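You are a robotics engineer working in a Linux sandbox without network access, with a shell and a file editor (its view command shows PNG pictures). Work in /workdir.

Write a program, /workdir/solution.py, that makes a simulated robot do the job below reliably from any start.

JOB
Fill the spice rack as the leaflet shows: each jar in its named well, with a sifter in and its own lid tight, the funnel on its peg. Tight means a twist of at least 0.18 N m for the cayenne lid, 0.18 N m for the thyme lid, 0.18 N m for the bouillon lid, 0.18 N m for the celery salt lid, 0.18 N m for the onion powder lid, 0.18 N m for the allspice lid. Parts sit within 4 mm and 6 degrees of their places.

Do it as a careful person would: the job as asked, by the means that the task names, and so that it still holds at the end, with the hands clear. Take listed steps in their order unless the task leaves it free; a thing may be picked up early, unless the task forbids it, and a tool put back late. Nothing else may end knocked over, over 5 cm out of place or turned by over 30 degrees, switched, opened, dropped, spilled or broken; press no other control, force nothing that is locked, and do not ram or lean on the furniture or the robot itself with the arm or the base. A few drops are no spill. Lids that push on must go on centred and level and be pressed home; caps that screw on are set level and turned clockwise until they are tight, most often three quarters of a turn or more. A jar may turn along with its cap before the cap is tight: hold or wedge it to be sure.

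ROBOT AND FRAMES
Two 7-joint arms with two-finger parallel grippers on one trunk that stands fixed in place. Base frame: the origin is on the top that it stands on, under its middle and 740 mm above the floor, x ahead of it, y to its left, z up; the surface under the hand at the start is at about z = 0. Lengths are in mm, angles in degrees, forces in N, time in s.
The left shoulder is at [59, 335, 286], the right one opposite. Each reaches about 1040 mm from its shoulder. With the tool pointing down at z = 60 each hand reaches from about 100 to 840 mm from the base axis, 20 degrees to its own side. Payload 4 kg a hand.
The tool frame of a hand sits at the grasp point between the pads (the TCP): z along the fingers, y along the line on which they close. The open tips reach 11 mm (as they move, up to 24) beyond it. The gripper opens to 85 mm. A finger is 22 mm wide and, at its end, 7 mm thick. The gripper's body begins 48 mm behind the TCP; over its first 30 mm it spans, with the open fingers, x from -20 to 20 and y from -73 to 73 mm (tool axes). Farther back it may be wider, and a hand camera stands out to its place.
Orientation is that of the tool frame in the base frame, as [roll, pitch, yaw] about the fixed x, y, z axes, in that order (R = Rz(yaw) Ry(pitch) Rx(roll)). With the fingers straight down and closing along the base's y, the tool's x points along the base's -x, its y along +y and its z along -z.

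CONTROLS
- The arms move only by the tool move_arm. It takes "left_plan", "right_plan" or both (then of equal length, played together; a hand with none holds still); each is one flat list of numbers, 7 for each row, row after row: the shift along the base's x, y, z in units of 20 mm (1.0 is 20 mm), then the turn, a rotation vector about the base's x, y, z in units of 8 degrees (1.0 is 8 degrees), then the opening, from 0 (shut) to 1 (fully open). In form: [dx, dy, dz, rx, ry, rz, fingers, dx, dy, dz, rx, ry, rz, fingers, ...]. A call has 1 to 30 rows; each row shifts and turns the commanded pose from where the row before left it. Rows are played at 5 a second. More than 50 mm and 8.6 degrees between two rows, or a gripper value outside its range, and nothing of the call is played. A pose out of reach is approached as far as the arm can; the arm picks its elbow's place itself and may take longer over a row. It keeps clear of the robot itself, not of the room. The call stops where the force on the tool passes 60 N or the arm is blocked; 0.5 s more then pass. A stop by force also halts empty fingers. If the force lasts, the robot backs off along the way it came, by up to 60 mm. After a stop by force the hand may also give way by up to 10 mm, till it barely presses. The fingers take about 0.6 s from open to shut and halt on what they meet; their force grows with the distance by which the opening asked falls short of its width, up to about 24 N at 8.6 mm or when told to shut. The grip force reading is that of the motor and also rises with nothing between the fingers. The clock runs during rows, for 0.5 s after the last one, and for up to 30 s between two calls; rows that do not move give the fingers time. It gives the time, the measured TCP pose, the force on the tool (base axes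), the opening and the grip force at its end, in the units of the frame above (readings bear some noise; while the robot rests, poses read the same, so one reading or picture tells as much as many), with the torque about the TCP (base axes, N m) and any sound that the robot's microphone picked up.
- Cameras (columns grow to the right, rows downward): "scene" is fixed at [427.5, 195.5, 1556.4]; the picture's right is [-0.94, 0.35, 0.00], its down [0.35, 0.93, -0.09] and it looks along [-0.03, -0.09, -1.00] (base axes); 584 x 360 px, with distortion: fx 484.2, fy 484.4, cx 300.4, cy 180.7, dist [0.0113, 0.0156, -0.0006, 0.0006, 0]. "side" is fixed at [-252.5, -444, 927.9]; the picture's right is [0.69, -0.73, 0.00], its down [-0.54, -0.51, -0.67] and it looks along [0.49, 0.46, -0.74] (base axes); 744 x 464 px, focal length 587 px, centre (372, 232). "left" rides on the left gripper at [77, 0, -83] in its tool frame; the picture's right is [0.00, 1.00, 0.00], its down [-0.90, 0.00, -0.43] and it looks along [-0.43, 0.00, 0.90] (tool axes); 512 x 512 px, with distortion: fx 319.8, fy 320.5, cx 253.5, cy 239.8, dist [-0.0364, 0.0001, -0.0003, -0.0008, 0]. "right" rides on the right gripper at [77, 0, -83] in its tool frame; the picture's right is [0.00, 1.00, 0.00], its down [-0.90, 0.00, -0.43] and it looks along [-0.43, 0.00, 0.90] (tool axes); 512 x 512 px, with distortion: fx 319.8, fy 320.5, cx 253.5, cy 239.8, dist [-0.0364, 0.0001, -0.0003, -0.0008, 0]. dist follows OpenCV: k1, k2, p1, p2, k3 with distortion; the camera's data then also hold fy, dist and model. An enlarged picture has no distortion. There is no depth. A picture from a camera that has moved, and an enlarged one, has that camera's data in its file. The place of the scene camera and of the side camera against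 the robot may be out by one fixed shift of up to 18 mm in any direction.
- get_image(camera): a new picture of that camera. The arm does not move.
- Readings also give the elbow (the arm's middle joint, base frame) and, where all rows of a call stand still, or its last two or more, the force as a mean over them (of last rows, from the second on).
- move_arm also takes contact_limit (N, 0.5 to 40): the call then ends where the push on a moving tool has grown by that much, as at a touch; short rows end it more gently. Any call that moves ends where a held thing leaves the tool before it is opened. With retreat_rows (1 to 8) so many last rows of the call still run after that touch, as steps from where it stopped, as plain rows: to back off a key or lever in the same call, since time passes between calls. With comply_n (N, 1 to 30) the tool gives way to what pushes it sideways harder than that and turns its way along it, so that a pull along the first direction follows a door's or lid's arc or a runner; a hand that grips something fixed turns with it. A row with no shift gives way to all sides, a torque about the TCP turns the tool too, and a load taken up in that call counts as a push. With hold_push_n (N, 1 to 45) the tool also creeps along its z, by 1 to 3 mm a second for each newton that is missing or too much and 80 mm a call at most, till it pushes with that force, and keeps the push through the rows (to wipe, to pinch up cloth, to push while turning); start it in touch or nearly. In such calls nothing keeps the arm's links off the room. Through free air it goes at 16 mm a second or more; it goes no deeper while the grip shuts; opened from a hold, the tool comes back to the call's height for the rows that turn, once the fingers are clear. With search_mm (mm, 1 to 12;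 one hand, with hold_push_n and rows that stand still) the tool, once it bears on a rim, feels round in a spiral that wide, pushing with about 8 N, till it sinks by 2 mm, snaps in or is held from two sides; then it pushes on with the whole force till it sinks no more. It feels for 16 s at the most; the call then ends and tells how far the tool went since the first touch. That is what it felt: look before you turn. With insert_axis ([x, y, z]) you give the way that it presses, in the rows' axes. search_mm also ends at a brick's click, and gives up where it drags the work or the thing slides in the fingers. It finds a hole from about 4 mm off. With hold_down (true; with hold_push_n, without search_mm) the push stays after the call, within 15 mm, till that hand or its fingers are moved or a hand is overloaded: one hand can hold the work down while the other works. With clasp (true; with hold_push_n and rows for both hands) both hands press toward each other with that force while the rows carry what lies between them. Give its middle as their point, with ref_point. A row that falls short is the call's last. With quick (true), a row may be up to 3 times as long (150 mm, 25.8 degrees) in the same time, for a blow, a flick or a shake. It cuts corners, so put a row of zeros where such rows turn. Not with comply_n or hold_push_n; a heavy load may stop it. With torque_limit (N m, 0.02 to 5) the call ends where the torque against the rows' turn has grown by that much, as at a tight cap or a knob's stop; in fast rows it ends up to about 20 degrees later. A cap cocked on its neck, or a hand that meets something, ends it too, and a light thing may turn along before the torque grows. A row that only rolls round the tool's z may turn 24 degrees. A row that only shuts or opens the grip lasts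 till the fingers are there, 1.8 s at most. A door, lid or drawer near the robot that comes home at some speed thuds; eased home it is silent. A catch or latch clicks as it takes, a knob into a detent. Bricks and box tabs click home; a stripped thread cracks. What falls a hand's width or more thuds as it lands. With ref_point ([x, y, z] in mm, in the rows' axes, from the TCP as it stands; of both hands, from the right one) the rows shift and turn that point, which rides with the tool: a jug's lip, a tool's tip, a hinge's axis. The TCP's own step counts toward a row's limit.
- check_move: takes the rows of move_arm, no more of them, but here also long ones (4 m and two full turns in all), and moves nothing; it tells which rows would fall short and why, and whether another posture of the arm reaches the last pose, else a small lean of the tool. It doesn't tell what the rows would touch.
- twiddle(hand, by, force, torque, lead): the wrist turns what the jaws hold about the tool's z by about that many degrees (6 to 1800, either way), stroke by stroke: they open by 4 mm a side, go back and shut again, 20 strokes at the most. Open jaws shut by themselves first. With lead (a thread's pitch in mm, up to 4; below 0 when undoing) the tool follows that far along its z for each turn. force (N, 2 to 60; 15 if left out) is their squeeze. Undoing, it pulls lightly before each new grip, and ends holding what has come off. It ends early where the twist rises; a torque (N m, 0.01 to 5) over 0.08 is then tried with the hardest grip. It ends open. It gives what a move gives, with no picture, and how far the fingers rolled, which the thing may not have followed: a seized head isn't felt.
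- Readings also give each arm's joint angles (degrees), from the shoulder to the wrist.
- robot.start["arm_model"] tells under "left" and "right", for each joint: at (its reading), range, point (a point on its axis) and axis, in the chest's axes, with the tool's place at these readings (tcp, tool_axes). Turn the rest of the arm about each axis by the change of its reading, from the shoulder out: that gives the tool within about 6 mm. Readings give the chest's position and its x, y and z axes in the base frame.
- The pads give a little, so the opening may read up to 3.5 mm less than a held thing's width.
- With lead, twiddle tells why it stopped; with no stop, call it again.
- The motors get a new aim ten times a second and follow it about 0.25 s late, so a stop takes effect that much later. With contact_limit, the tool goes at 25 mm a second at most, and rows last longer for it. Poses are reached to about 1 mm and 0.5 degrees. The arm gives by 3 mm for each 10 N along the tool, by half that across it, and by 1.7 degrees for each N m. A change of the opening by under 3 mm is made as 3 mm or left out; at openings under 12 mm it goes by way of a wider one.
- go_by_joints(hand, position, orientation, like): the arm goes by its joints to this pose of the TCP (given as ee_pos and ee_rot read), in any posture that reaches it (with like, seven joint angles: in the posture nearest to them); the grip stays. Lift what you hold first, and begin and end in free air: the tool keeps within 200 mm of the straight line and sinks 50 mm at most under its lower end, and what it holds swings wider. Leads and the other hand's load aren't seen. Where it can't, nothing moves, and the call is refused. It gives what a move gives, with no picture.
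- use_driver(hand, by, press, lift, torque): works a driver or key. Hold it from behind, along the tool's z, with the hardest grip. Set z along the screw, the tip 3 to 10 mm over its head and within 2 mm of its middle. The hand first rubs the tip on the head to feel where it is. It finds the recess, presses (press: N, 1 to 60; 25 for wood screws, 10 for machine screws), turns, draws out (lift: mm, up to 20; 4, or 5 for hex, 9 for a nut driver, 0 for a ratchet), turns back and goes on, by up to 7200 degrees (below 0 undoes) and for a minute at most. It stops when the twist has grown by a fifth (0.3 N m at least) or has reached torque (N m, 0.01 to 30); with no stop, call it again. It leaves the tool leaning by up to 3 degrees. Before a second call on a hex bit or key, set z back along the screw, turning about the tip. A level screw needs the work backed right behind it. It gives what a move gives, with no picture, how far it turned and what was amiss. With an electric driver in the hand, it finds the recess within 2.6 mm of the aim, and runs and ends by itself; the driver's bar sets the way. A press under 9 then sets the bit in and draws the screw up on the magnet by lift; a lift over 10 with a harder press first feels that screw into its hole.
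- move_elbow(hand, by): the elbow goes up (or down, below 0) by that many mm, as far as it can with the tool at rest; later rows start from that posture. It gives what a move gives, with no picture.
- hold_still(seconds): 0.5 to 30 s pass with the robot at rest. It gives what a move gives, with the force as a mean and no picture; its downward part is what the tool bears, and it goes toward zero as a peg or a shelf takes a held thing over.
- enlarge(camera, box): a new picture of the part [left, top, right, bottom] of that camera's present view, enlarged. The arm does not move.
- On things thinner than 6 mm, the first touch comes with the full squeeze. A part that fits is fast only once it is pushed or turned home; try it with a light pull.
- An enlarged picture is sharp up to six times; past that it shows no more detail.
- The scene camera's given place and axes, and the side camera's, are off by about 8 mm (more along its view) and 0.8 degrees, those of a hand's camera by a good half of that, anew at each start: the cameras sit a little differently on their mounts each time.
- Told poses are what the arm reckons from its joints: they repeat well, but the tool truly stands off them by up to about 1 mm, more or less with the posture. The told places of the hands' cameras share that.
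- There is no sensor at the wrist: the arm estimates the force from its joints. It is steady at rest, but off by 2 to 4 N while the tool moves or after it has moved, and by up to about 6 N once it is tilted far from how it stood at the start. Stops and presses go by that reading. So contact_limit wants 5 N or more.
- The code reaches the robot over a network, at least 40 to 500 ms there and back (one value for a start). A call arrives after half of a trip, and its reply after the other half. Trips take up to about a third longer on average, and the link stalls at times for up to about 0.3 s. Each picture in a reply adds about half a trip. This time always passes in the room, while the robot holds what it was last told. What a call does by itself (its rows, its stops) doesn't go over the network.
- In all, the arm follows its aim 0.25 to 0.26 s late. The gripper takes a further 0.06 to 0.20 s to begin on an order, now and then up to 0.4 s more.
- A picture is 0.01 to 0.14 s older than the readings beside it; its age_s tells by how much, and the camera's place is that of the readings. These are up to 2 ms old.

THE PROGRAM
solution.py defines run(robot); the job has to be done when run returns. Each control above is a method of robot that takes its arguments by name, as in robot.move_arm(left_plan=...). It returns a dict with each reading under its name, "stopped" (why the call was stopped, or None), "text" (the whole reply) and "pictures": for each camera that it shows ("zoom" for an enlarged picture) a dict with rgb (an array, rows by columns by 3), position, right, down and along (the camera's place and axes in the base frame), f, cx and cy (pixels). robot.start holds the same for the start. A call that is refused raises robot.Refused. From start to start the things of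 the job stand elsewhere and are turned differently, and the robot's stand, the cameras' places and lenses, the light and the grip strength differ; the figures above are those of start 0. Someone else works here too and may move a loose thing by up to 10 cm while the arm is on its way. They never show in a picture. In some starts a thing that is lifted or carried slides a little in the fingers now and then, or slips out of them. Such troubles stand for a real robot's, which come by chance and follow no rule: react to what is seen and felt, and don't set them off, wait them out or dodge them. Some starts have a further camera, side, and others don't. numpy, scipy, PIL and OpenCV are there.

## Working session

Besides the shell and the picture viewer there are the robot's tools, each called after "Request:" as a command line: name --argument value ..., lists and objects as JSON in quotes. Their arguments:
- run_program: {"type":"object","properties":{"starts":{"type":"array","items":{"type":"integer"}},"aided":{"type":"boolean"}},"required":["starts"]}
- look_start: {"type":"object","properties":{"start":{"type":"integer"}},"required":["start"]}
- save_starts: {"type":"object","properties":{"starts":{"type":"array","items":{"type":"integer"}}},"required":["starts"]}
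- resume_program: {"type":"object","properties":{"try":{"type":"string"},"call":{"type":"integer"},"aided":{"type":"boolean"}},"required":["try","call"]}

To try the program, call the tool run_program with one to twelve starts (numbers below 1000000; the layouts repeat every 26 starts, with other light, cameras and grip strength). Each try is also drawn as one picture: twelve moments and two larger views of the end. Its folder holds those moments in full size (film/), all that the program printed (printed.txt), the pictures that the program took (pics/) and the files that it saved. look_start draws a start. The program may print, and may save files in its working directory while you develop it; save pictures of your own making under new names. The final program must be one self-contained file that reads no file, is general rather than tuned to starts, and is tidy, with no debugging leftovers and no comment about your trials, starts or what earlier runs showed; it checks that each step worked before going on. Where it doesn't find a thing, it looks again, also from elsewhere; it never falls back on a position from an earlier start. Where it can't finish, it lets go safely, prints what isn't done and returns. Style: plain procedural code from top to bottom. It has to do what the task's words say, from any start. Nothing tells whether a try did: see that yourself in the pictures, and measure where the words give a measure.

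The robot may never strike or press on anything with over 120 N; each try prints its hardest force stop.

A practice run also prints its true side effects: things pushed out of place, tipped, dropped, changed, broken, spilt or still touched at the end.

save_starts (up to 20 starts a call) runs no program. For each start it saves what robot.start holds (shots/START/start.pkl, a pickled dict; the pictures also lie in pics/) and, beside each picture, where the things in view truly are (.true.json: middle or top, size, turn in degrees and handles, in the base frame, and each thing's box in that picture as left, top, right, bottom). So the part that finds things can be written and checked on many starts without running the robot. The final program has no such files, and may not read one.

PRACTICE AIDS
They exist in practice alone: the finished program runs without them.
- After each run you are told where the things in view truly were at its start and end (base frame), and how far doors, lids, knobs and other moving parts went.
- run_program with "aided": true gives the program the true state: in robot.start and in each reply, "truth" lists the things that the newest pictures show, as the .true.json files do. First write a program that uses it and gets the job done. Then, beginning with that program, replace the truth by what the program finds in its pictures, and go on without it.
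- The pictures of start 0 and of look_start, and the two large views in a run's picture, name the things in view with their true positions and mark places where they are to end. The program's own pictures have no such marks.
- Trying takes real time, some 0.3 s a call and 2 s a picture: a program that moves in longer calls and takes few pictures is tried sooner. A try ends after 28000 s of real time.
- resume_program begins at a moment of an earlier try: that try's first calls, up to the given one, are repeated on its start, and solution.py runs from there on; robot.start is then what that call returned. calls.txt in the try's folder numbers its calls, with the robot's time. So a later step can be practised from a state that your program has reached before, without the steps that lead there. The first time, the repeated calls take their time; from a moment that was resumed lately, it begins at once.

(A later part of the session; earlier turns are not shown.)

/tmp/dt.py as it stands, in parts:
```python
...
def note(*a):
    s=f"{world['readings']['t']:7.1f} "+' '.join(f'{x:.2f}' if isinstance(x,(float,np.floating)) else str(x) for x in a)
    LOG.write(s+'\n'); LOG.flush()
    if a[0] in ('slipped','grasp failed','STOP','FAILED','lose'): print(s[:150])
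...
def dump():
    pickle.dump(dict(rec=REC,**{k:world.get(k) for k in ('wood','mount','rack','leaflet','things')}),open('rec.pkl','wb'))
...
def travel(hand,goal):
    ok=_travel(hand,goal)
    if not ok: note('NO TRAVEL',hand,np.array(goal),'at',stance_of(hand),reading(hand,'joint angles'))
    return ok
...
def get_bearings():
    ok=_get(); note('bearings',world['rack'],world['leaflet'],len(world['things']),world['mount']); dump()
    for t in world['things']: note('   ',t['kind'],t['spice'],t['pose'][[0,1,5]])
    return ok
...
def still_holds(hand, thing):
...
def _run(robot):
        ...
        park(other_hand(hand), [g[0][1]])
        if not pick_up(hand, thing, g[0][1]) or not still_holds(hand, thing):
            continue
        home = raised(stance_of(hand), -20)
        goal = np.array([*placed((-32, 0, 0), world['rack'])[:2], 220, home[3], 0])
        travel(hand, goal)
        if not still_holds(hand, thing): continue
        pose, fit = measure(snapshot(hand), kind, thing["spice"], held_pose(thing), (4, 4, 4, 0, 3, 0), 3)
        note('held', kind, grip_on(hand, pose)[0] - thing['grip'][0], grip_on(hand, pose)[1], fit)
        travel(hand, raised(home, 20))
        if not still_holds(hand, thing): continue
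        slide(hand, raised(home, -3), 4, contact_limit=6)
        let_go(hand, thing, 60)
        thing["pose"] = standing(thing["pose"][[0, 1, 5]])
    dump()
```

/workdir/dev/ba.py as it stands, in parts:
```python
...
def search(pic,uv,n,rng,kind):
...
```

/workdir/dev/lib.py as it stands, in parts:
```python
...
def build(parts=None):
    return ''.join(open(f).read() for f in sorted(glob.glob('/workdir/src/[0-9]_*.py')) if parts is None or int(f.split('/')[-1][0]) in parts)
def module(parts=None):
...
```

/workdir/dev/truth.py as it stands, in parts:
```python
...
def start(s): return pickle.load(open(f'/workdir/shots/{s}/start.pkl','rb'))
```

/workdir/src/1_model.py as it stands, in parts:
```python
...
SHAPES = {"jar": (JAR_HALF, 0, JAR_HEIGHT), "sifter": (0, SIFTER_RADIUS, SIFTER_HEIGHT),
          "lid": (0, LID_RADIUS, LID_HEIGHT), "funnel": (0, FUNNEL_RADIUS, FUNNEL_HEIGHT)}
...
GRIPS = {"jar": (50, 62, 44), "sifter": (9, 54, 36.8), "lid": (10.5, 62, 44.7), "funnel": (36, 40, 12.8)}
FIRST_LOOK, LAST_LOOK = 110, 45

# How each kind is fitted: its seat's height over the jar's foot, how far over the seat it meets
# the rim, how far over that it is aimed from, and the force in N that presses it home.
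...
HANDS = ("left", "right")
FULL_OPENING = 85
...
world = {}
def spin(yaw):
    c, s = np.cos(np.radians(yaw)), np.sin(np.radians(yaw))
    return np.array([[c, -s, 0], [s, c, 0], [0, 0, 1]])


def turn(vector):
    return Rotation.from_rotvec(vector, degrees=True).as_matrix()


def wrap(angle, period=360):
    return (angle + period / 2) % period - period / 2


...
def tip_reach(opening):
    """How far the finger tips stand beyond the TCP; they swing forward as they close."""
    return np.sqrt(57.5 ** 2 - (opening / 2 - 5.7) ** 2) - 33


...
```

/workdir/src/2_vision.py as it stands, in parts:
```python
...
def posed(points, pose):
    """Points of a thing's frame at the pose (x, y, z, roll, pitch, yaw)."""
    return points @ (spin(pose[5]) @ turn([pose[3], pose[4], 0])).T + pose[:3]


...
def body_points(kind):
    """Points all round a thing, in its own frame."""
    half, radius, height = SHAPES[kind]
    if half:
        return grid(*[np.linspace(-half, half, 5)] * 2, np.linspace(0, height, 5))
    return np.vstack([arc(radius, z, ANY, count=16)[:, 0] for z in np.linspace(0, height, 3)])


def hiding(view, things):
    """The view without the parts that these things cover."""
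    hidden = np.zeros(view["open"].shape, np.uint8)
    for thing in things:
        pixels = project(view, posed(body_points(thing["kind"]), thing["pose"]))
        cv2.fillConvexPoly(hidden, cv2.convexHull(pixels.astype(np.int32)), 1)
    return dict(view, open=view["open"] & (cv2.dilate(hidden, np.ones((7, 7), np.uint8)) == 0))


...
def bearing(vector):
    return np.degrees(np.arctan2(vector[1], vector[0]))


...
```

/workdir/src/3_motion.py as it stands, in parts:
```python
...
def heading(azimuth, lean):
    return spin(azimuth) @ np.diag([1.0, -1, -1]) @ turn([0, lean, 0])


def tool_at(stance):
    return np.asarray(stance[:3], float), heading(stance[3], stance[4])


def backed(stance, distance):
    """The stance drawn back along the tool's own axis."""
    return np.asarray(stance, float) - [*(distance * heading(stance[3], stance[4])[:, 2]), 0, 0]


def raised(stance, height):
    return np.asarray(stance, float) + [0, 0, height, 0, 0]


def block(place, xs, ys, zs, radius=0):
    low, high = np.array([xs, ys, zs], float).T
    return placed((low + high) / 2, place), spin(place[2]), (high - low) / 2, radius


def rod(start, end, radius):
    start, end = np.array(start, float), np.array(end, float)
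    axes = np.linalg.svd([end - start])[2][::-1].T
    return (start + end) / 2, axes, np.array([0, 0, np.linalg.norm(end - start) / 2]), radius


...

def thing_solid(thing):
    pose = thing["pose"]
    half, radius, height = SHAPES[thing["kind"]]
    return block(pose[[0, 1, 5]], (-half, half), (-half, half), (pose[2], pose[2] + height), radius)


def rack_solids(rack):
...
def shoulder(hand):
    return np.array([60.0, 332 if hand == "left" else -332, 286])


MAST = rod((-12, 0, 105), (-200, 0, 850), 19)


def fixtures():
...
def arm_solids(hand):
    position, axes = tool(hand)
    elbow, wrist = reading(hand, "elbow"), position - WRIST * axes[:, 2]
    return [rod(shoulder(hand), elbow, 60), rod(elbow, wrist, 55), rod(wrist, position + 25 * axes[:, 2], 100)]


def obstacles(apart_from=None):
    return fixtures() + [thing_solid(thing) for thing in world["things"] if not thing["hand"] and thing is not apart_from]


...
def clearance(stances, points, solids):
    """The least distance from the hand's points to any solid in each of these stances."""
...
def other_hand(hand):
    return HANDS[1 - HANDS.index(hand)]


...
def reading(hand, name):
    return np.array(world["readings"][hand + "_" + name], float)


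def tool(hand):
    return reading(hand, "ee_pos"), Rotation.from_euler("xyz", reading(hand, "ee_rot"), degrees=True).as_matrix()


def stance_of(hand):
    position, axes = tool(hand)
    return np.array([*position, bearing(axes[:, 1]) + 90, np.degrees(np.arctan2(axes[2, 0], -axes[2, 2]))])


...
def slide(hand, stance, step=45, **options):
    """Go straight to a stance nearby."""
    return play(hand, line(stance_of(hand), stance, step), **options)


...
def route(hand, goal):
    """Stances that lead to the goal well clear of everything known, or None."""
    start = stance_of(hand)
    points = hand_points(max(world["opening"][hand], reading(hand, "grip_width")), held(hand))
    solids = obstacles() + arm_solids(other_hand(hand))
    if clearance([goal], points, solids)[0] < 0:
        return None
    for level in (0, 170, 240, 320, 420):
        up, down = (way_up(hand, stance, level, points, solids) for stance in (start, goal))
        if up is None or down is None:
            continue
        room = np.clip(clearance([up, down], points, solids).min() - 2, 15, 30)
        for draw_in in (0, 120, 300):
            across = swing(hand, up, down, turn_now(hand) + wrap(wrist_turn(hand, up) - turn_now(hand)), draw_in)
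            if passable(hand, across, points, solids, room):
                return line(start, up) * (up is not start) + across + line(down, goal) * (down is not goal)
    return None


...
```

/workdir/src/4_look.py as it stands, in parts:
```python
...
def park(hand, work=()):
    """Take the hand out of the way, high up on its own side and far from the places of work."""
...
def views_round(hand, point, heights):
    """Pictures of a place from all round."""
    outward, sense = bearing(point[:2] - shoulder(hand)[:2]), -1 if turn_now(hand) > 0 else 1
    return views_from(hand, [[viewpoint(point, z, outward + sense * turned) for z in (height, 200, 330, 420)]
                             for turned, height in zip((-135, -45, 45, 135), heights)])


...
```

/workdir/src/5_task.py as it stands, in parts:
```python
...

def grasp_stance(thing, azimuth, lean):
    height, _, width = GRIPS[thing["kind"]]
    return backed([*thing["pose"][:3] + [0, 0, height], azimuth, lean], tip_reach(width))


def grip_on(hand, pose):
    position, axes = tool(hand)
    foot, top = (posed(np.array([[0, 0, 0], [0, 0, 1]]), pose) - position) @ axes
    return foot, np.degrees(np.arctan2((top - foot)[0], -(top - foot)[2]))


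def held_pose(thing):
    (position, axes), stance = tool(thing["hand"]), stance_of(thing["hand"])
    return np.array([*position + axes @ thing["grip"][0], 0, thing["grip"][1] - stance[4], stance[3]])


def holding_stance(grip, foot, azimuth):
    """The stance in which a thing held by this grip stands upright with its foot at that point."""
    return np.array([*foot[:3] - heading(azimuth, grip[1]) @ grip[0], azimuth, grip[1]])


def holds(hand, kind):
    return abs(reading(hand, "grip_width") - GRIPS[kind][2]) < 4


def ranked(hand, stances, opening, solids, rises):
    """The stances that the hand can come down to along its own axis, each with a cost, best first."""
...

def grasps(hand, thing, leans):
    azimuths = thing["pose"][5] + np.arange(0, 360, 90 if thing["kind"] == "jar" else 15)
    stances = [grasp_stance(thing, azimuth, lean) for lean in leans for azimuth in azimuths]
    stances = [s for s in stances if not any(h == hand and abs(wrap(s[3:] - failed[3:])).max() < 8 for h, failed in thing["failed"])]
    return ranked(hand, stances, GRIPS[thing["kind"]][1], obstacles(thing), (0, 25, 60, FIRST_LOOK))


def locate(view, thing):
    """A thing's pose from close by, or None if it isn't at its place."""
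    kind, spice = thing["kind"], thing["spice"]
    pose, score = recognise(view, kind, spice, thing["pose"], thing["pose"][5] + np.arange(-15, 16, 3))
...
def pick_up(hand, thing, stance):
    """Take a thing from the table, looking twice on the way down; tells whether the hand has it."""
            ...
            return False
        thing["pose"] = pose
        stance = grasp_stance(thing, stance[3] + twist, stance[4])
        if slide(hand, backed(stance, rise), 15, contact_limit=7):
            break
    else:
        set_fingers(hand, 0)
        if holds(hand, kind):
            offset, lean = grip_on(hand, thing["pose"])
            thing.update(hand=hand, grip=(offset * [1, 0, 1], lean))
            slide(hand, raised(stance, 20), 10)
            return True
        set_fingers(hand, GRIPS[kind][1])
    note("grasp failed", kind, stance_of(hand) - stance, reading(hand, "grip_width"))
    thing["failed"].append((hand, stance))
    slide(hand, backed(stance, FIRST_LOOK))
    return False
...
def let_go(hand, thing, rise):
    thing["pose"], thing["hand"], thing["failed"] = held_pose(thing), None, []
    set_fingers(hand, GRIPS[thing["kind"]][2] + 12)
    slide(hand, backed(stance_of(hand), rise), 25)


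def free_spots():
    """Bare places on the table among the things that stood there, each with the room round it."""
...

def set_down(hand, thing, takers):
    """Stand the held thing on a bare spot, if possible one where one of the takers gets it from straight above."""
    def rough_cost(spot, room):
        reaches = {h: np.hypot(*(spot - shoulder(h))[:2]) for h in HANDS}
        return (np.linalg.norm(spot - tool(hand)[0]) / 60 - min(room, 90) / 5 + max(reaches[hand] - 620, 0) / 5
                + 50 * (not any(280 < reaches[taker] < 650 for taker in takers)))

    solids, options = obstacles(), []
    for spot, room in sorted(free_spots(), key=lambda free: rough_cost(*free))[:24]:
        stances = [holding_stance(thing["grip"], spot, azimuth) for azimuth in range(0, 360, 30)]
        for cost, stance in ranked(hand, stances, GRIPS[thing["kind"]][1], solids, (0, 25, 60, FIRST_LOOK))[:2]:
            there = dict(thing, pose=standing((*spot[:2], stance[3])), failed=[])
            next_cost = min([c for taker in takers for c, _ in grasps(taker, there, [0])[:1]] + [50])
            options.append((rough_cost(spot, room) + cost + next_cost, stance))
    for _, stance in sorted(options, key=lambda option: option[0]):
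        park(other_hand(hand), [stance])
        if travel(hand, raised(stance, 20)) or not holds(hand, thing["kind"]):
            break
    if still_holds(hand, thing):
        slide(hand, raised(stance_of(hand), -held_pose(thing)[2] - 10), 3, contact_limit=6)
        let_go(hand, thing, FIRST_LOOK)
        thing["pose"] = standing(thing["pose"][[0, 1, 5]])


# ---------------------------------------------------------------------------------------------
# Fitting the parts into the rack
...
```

```bash
cd /workdir; cp -r src src_bak2; cat > dev/ed.py <<'E'
def sub(f,a,b,n=1):
    f='/workdir/src/'+{'M':'1_model.py','V':'2_vision.py','O':'3_motion.py','L':'4_look.py','T':'5_task.py'}[f] if len(f)==1 else f
    s=open(f).read(); assert s.count(a)>=1,(f,a); assert n==0 or s.count(a)==1,('many',f,a); open(f,'w').write(s.replace(a,b))
def redef(f,name,text):
    """replace a top-level function"""
    import re
    f='/workdir/src/'+{'M':'1_model.py','V':'2_vision.py','O':'3_motion.py','L':'4_look.py','T':'5_task.py'}[f]
    s=open(f).read(); m=re.search(r'^def '+name+r'\(.*?(?=\n\n\n|\n*\Z)',s,re.S|re.M); assert m,name
    open(f,'w').write(s[:m.start()]+text.strip('\n')+s[m.end():] if text else s[:m.start()]+s[m.end():].lstrip('\n'))
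E
cd dev; python3 - <<'E'
from ed import *
sub('M',"FIRST_LOOK, LAST_LOOK = 110, 45\n","FIRST_LOOK, LAST_LOOK = 110, 45\nLEANS = (-45, -30, -15, 0, 15, 30, 45, 60)\n")
sub('V','''def hiding(view, things):''','''def middle_of(kind, pose):
    return posed(np.array([0, 0, SHAPES[kind][2] / 2]), pose)


def lowest(kind, pose):
    return posed(body_points(kind), pose)[:, 2].min()


def centred(kind, middle, pitch, yaw):
    """The pose of a thing with its middle at that point."""
    pose = np.array([0, 0, 0, 0, pitch, yaw], float)
    return pose + [*(middle - middle_of(kind, pose)), 0, 0, 0]


def resting(kind, spot, pitch, yaw):
    """The pose of a thing that rests on the table with its middle over that spot."""
    pose = centred(kind, spot, pitch, yaw)
    return pose - [0, 0, lowest(kind, pose), 0, 0, 0]


def hiding(view, things):''')
redef('O','thing_solid','''
def thing_solid(thing):
    pose = thing["pose"]
    half, radius, height = SHAPES[thing["kind"]]
    return middle_of(thing["kind"], pose), spin(pose[5]) @ turn([0, pose[4], 0]), np.array([half, half, height / 2]), radius
''')
sub('O','''MAST = rod((-12, 0, 105), (-200, 0, 850), 19)
''','''MAST = rod((-12, 0, 105), (-200, 0, 850), 19)
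TABLE = block((0, 0, 0), (-2000, 2000), (-2000, 2000), (-500, 0))
''')
sub('O','''    solids = obstacles() + arm_solids(other_hand(hand))
    if clearance([goal]''','''    solids = obstacles() + arm_solids(other_hand(hand)) + [TABLE]
    if clearance([goal]''')
sub('O',"(0, 170, 240, 320, 420)","(0, 110, 170, 240, 320, 420)")
redef('T','grasp_stance','''
def grasp_stance(thing, azimuth, lean):
    """Where the tool takes a thing; deeper on one that has fallen over, but clear of what it lies on."""
    kind, pose = thing["kind"], thing["pose"]
    height, _, width = GRIPS[kind]
    tips = np.array([*posed(np.array([0, 0, height]), pose), azimuth, lean])
    if pose[4]:
        tips = backed(tips, -7)
        tips[2] = max(tips[2], lowest(kind, pose) + 1.5 + 11 * abs(np.sin(np.radians(lean))))
    return backed(tips, tip_reach(width))
''')
redef('T','grip_on','''
def grip_on(tool_pose, pose):
    position, axes = tool_pose
    foot, top = (posed(np.array([[0, 0, 0], [0, 0, 1]]), pose) - position) @ axes
    return foot, np.degrees(np.arctan2((top - foot)[0], -(top - foot)[2]))
''')
sub('T','grip_on(hand, thing["pose"])','grip_on(tool(hand), thing["pose"])')
sub('T','grip_on(hand, pose)','grip_on(tool(hand), pose)')
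sub('T','0, thing["grip"][1] - stance[4], stance[3]])','0, wrap(thing["grip"][1] - stance[4]), stance[3]])')
redef('T','holding_stance','''
def holding_stance(grip, foot, azimuth, pitch=0):
    """The stance in which a thing held by this grip has its foot at that point, upright or with that pitch."""
    lean = np.clip(wrap(grip[1] - pitch), LEANS[0], LEANS[-1])
    return np.array([*foot[:3] - heading(azimuth, lean) @ grip[0], azimuth, lean])


def landing(grip):
    """The pitch nearest to upright in which the hand can lay down what it holds by this grip."""
    return next(pitch for pitch in (0, 90, -90, 180) if LEANS[0] - 12 < wrap(grip[1] - pitch) < LEANS[-1] + 12)
''')
redef('T','holds','''
def holds(hand, kind):
    return -8 < reading(hand, "grip_width") - GRIPS[kind][2] < 4
''')
redef('T','grasps','''
def grasps(hand, thing, leans):
    """The hand's ways to take a thing, each with a cost; best are those that let it be stood upright."""
    pose = thing["pose"]
    step = 180 if pose[4] % 180 else 90 if thing["kind"] == "jar" else 15
    stances = [grasp_stance(thing, azimuth, lean) for lean in leans for azimuth in pose[5] + np.arange(0, 360, step)]
    stances = [s for s in stances if not any(h == hand and abs(wrap(s[3:] - failed[3:])).max() < 8 for h, failed in thing["failed"])]
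    options = ranked(hand, stances, GRIPS[thing["kind"]][1], obstacles(thing), (0, 25, 60, FIRST_LOOK))
    return sorted(((cost + abs(landing(grip_on(tool_at(s), pose))) / 3, s) for cost, s in options), key=lambda option: option[0])
''')
redef('T','set_down','''
def set_down(hand, thing, takers):
    """Lay the held thing on a bare spot, as upright as may be and where one of the takers gets it well."""
    def rough_cost(spot, room):
        reaches = {h: np.hypot(*(spot - shoulder(h))[:2]) for h in HANDS}
        return (np.linalg.norm(spot - tool(hand)[0]) / 60 - min(room, 90) / 5 + max(reaches[hand] - 620, 0) / 5
                + 50 * (not any(280 < reaches[taker] < 650 for taker in takers)))

    kind, pitch = thing["kind"], landing(thing["grip"])
    solids, options = obstacles(), []
    for spot, room in sorted(free_spots(), key=lambda free: rough_cost(*free))[:24]:
        stances = [holding_stance(thing["grip"], resting(kind, spot, pitch, azimuth), azimuth, pitch) for azimuth in range(0, 360, 30)]
        for cost, stance in ranked(hand, stances, GRIPS[kind][1], solids, (0, 25, 60, FIRST_LOOK))[:2]:
            there = dict(thing, pose=resting(kind, spot, pitch, stance[3]), failed=[])
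            next_cost = min([c for taker in takers for c, _ in grasps(taker, there, LEANS[::2] if pitch else [0])[:1]] + [70])
            options.append((rough_cost(spot, room) + cost + next_cost, stance))
    for _, stance in sorted(options, key=lambda option: option[0]):
        park(other_hand(hand), [stance])
        if travel(hand, raised(stance, 20)) or not holds(hand, kind):
            break
    if still_holds(hand, thing):
        slide(hand, raised(stance_of(hand), -lowest(kind, held_pose(thing)) - 10), 3, contact_limit=6)
        let_go(hand, thing, FIRST_LOOK)
        thing["pose"] = resting(kind, middle_of(kind, thing["pose"]), pitch, thing["pose"][5])
''')
E
cat > fliptest.py <<'E'

def truth_of(thing):
    c = middle_of(thing['kind'], thing['pose'])
    T = [t for t in world['readings'].get('truth', []) if t['name'].endswith(thing['kind']) and (thing['spice'] or '') in t['name']]
    return min(T, key=lambda t: np.linalg.norm(c - t['centre'])) if T else None

_locate = locate
def locate(view, thing):
    if not thing['pose'][4]: return _locate(view, thing)
    t = truth_of(thing)
    note('tilted', thing['kind'], middle_of(thing['kind'], thing['pose']), thing['pose'][4:], t and (t['centre'], t['tilt']))
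    return centred(thing['kind'], np.array(t['centre']), *thing['pose'][4:]) if t else thing['pose']
_take_note = take_note
def take_note(views):
    if len(views) > 1: _take_note(views)
_landing = landing
def landing(grip):
    return next(p for p in world['want'] if LEANS[0] - 12 < wrap(grip[1] - p) < LEANS[-1] + 12)

def show(hand, thing):
    c = middle_of(thing['kind'], thing['pose'])
    for v in views_round(hand, c, (300,) * 4): pass
    t = truth_of(thing); note('SHOWN', thing['kind'], thing['spice'], c, thing['pose'][4:], t and (t['centre'], t['tilt'], t['yaw']))
    dump()

def _run(robot):
    world.update(robot=robot, readings=dict(robot.start), opening=dict.fromkeys(HANDS, FULL_OPENING), hand=HANDS[0],
                 wood={}, mount={hand: np.zeros(6) for hand in HANDS}, calibrated=False, want=(0, 90, -90, 180),
                 rack=None, leaflet=None, things=[], misses=[], ground=[])
    get_bearings()
    lid = ('thyme', 'cayenne')[int(world['rack'][0]) % 2]
    for kind, spice, wants in (('sifter', None, (90, 180, 90, 0)), ('lid', lid, (90, 180, 90, 0)), ('jar', 'thyme', (90, 0)), ('jar', 'cayenne', ('drop',)), ('funnel', None, ('drop',))):
        things = [t for t in world['things'] if (t['kind'], t['spice']) == (kind, spice)]
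        for want in wants:
            world['want'] = {90: (90, -90, 0, 180), 180: (180, 90, -90, 0), 0: (0, 90, -90, 180), 'drop': (0, 90, -90, 180)}[want]
            options = [(c - abs(landing(g)) / 3 + 50 * (abs(landing(g)) != want), t, h, s) for t in things for h in HANDS for c, s in grasps(h, t, LEANS) for g in [grip_on(tool_at(s), t['pose'])]]
            if not options: note('NO GRASP'); break
            _, thing, hand, stance = min(options, key=lambda o: o[0]); things = [thing]
            note('take', kind, want, hand, stance)
            park(other_hand(hand), [stance])
            if not pick_up(hand, thing, stance) or not still_holds(hand, thing): break
            note('width', reading(hand, 'grip_width'), thing['grip'])
            if want == 'drop':
                spot = max(free_spots(), key=lambda f: f[1] - 100 * (not 300 < np.hypot(*(f[0] - shoulder(hand))[:2]) < 600))[0]
                travel(hand, np.array([*spot[:2], 210, bearing(spot - shoulder(hand)), 25])); let_go(hand, thing, 20)
            else:
                set_down(hand, thing, HANDS); note('put', stance_of(hand), reading(hand, 'joint angles'))
            show(hand, thing)
E
cd ..; cat dev/rec.py dev/fliptest.py > /tmp/dt.py; python3 dev/build.py /tmp/dt.py; python3 -m pyflakes solution.py 2>&1 | head -5; cat dev/mocktask.py
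```

```text
1648 lines
python3.13: No module named pyflakes
from lib import *
from truth import *
from mock import Mock
import time,os
S=module();np.set_printoptions(precision=0,suppress=True,linewidth=200)
W=S.world;verbose=len(sys.argv)==2
def note(*a):
    if verbose: print(W['readings']['t'],*a)
    if a[0]=='take' and a[4][4]!=0: print('   leaned',*a[1:])
S.note=note
def bearings(n):
    st=start(n);T=truth(n);rk=[t for t in T if 'rack' in t['name']][0];rp=np.array((*rk['centre'][:2],rk['yaw']),float)
    f=f'/tmp/leaf{n}.npy'
    if not os.path.exists(f):
        vs=[S.make_view(st['pictures'][h],S.wood_colour([st['pictures'][h]]),np.zeros(6),tool_of(st['pictures'][h]),85) for h in S.HANDS]
        sc,l=S.find_leaflet(vs,rp)
        if sc<.25:
            away=rp[2]+(0 if (S.spin(rp[2])@[0,1,0])[:2]@rp[:2]>0 else 180);l=np.array([*S.placed((0,100,0),(*rp[:2],away))[:2],away])
        if os.path.exists(f'/tmp/w{n}.pkl'): l=pickle.load(open(f'/tmp/w{n}.pkl','rb'))['leaflet']
        np.save(f,l)
    S.first_views();W.update(rack=rp,leaflet=np.load(f))
    for t in T:
        if 'rack' in t['name']: continue
        kind=t['name'].split()[-1];sp=' '.join(t['name'].split()[:-1]) if kind in('jar','lid') else None
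        W['things'].append(dict(kind=kind,spice=sp,hand=None,seat=None,failed=[],pose=S.standing((*t['centre'][:2],t['yaw']))))
    if os.path.exists(f'/tmp/w{n}.pkl'): W['things']=pickle.load(open(f'/tmp/w{n}.pkl','rb'))['things']
    if n==20: W['things'].append(dict(kind='lid',spice='allspice',hand=None,seat=None,failed=[],pose=S.standing((-170,-101,0))))
    W['ground']=[t['pose'][:2] for t in W['things']]
    return True
S.snapshot=lambda h:None
S.take_note=lambda v:None
S.locate=lambda v,t:t['pose']
S.look_for=lambda *a:None
S.holds=lambda h,k:True
S.take_aim=lambda h,t,sp:S.seat_pose(t['kind'],sp)
def insert(h,t,seat,az,n): S.slide(h,S.holding_stance(t['grip'],seat,az));return True
S.insert=insert
def tighten(h,l):
    s=S.stance_of(h);S.set_fingers(h,60);S.slide(h,s-[0,0,5,60,0]);return True
S.tighten=tighten
S.measure=lambda v,k,sp,p,d,r:(p,1)
_t=S.travel
def travel(h,g):
    ok=_t(h,g)
    if not ok: print('   NO TRAVEL',h,np.array(g),'from',S.stance_of(h),S.held(h) and S.held(h)['kind'])
    return ok
S.travel=travel
_s=S.set_down
def set_down(h,t,tk):
    p=t['pose'][:2].copy();_s(h,t,tk);print('   relay',h,t['kind'],t['spice'],p,'->',t['pose'][:2],t['hand'])
S.set_down=set_down
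_sf=S.set_fingers
def set_fingers(h,o):
    _sf(h,o)
S.set_fingers=set_fingers
_r=S.reading
def reading(h,n):
    if n=='grip_width' and S.held(h): return np.array(S.GRIPS[S.held(h)['kind']][2])
    return _r(h,n)
S.reading=reading
for n in map(int,sys.argv[1:]):
    t=time.time();m=Mock(n);S.get_bearings=lambda:bearings(n);print('== layout',n);S.run(m);print('   t',m.r['t'],'calls',m.calls,'cpu',round(time.time()-t))
```

```bash
cd /workdir; ls; wc -l src/*.py dev/*.py; cat src/1_model.py
```

```text
dev
pics
runs
shots
solution.py
src
src_bak1
src_bak2
start0
v
   130 src/1_model.py
   511 src/2_vision.py
   305 src/3_motion.py
   226 src/4_look.py
   379 src/5_task.py
    57 dev/ba.py
     7 dev/build.py
    26 dev/cam.py
    51 dev/col.py
    52 dev/droptest.py
     9 dev/ed.py
    11 dev/eval_rack.py
    30 dev/eval_runs.py
    33 dev/eval_shots.py
    20 dev/exp1.py
    25 dev/exp2.py
    28 dev/exp3.py
     9 dev/exp4.py
    27 dev/exp5.py
     8 dev/exp6.py
    20 dev/exp7.py
    14 dev/exp_common.py
    53 dev/explore1.py
    48 dev/fliptest.py
    23 dev/lib.py
    28 dev/m1.py
    31 dev/m2.py
    25 dev/m3.py
    25 dev/meas.py
    33 dev/mock.py
    62 dev/mocktask.py
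    12 dev/mont.py
    15 dev/pv.py
    47 dev/rec.py
     9 dev/runs.py
    28 dev/t1.py
    31 dev/t2.py
    12 dev/t3.py
    25 dev/t4.py
     6 dev/t5.py
    11 dev/t6.py
     8 dev/truth.py
  2510 total
"""Fill the spice rack: jars into their wells, sifters in, lids tight, funnel on its peg.

Lengths are in mm and angles in degrees. A place on the table is (x, y, yaw), a tool pose is
(position, rotation matrix). Everything is found with the two hand cameras.
"""
import itertools

import cv2
import numpy as np
from scipy.optimize import least_squares
from scipy.spatial.transform import Rotation

# ---------------------------------------------------------------------------------------------
# The parts and the robot
# ---------------------------------------------------------------------------------------------

# In the leaflet's order: colour of label and lid, colour of the spice, and the well's middle and
# rim height in the rack's frame (x toward the peg, y toward the high row).
SPICES = {
    "bouillon": ("yellow", "yellow", (38, 48, 62)),
    "thyme": ("green", "olive", (-32, 48, 62)),
    "cayenne": ("red", "red", (-102, 48, 62)),
    "allspice": ("orange", "brown", (38, -30, 30)),
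    "onion powder": ("purple", "pale", (-32, -30, 30)),
    "celery salt": ("blue", "pale", (-102, -30, 30)),
}
WELL_HALF, WELL_DEPTH = 22.7, 18
PEG, PEG_RADIUS, PEG_TOP = (108, -30, 12), 8, 52
JAR_HALF, JAR_HEIGHT, SPICE_LEVEL = 22, 82, 74
LABEL_FACE, LABEL_HALF, LABEL_FOOT, LABEL_TOP = 22.2, 18.6, 21, 61
SIFTER_RADIUS, SIFTER_HEIGHT, HOLE_RING, HOLE_RADIUS = 18.5, 15, 9.2, 2.1
LID_RADIUS, LID_HEIGHT = 22.3, 21
FUNNEL_RADIUS, FUNNEL_HEIGHT, SPOUT_BORE = 26.3, 50, 4.4

# Each kind as a column: half the side of a square one, the radius of a round one, the height.
SHAPES = {"jar": (JAR_HALF, 0, JAR_HEIGHT), "sifter": (0, SIFTER_RADIUS, SIFTER_HEIGHT),
          "lid": (0, LID_RADIUS, LID_HEIGHT), "funnel": (0, FUNNEL_RADIUS, FUNNEL_HEIGHT)}

# How each kind is taken: the finger tips' height on it, the opening on the way down, its width there.
GRIPS = {"jar": (50, 62, 44), "sifter": (9, 54, 36.8), "lid": (10.5, 62, 44.7), "funnel": (36, 40, 12.8)}
FIRST_LOOK, LAST_LOOK = 110, 45
LEANS = (-45, -30, -15, 0, 15, 30, 45, 60)

# How each kind is fitted: its seat's height over the jar's foot, how far over the seat it meets
# the rim, how far over that it is aimed from, and the force in N that presses it home.
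FITS = {"jar": (0, WELL_DEPTH, 55, 10), "sifter": (74.5, 7.5, 50, 25), "lid": (76.5, 13, 70, 10), "funnel": (0, 40, 60, 6)}
NUDGES = [np.array([[radius * np.cos(angle), radius * np.sin(angle), 0] for angle in np.arange(count) * 2 * np.pi / count])
          for radius, count in ((0, 1), (0, 1), (1.2, 5), (2.3, 8))]

# The lids: their order, the thread, the turn of the wrist in one stroke, and the twist in N m.
LID_ORDER = ("allspice", "onion powder", "celery salt", "bouillon", "thyme", "cayenne")
THREAD_LEAD, THREAD_DEPTH, STROKE, TORQUE = 3, 5, 100, 0.3

# Colours as (hue range, saturation range) in the plane of log(R/G) and log(G/B), once the
# table's wood has been balanced to WOOD.
WOOD = np.array([191.5, 160.5, 112.0])
COLOURS = {
    "red": ((-15, 28), (0.45, 9)),
    "orange": ((28, 60), (0.72, 9)),
    "yellow": ((64, 100), (0.6, 9)),
    "green": ((112, 175), (0.25, 9)),
    "blue": ((-170, -100), (0.25, 9)),
    "purple": ((-90, -20), (0.25, 9)),
    "olive": ((76, 125), (0.24, 0.7)),
    "brown": ((18, 49), (0.22, 0.7)),
    "pale": ((45, 125), (0.06, 0.23)),
    "white": ((-181, 181), (0, 0.15)),
}

# How each jar's label and spice differ from the wood: in log(R/G), log(G/B) and log brightness.
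TINTS = {
    "bouillon": ((0.13, 0.87, -0.65), (0.06, 0.56, -0.1)),
    "thyme": ((-0.43, 0.21, -0.9), (-0.12, 0.14, -0.4)),
    "cayenne": ((0.8, -0.09, -0.9), (0.74, 0.01, -0.54)),
    "allspice": ((0.6, 0.42, -0.9), (0.16, -0.01, -0.7)),
    "onion powder": ((0.22, -0.6, -0.85), (-0.11, -0.11, 0.24)),
    "celery salt": ((-0.33, -0.69, -0.85), (-0.13, -0.13, 0.13)),
}

HANDS = ("left", "right")
FULL_OPENING = 85
UPPER_ARM, FOREARM, WRIST = 421, 314, 310

# What is known at the moment: the robot's readings, the cameras' mounts and where things are.
world = {}


def spin(yaw):
    c, s = np.cos(np.radians(yaw)), np.sin(np.radians(yaw))
    return np.array([[c, -s, 0], [s, c, 0], [0, 0, 1]])


def turn(vector):
    return Rotation.from_rotvec(vector, degrees=True).as_matrix()


def wrap(angle, period=360):
    return (angle + period / 2) % period - period / 2


def placed(points, place):
    """Points of a thing's own frame in the base frame."""
    return np.asarray(points, float) @ spin(place[2]).T + [place[0], place[1], 0]


def grid(*axes):
    return np.stack(np.meshgrid(*axes, indexing="ij"), -1).reshape(-1, len(axes)).astype(float)


def tip_reach(opening):
    """How far the finger tips stand beyond the TCP; they swing forward as they close."""
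    return np.sqrt(57.5 ** 2 - (opening / 2 - 5.7) ** 2) - 33


def gripper_boxes(opening):
    """The gripper as boxes (x range, y range, z range) in the tool frame."""
    pad, tip = opening / 2, tip_reach(opening)
    finger = [((-11, 11), (pad, pad + 7), (tip - 8, tip)),
              ((-11, 11), (pad, pad + 14), (tip - 40, tip - 8)),
              ((-15, 15), (pad + 2, pad + 31), (tip - 57, tip - 40)),
              ((-15, 15), (pad + 10, max(pad + 33, 58)), (-55, tip - 57)),
              ((-15, 15), (40, max(pad + 33, 68)), (-85, -55))]
    mirrored = [(x, (-y[1], -y[0]), z) for x, y, z in finger]
    body = [((-20, 20), (-42, 42), (-100, -48)),
            ((-55, -30), (-20, 20), (-120, -82)),
            ((62, 100), (-15, 15), (-116, -83)),
            ((35, 80), (-47, 47), (-168, -137))]
    return finger + mirrored + body
```

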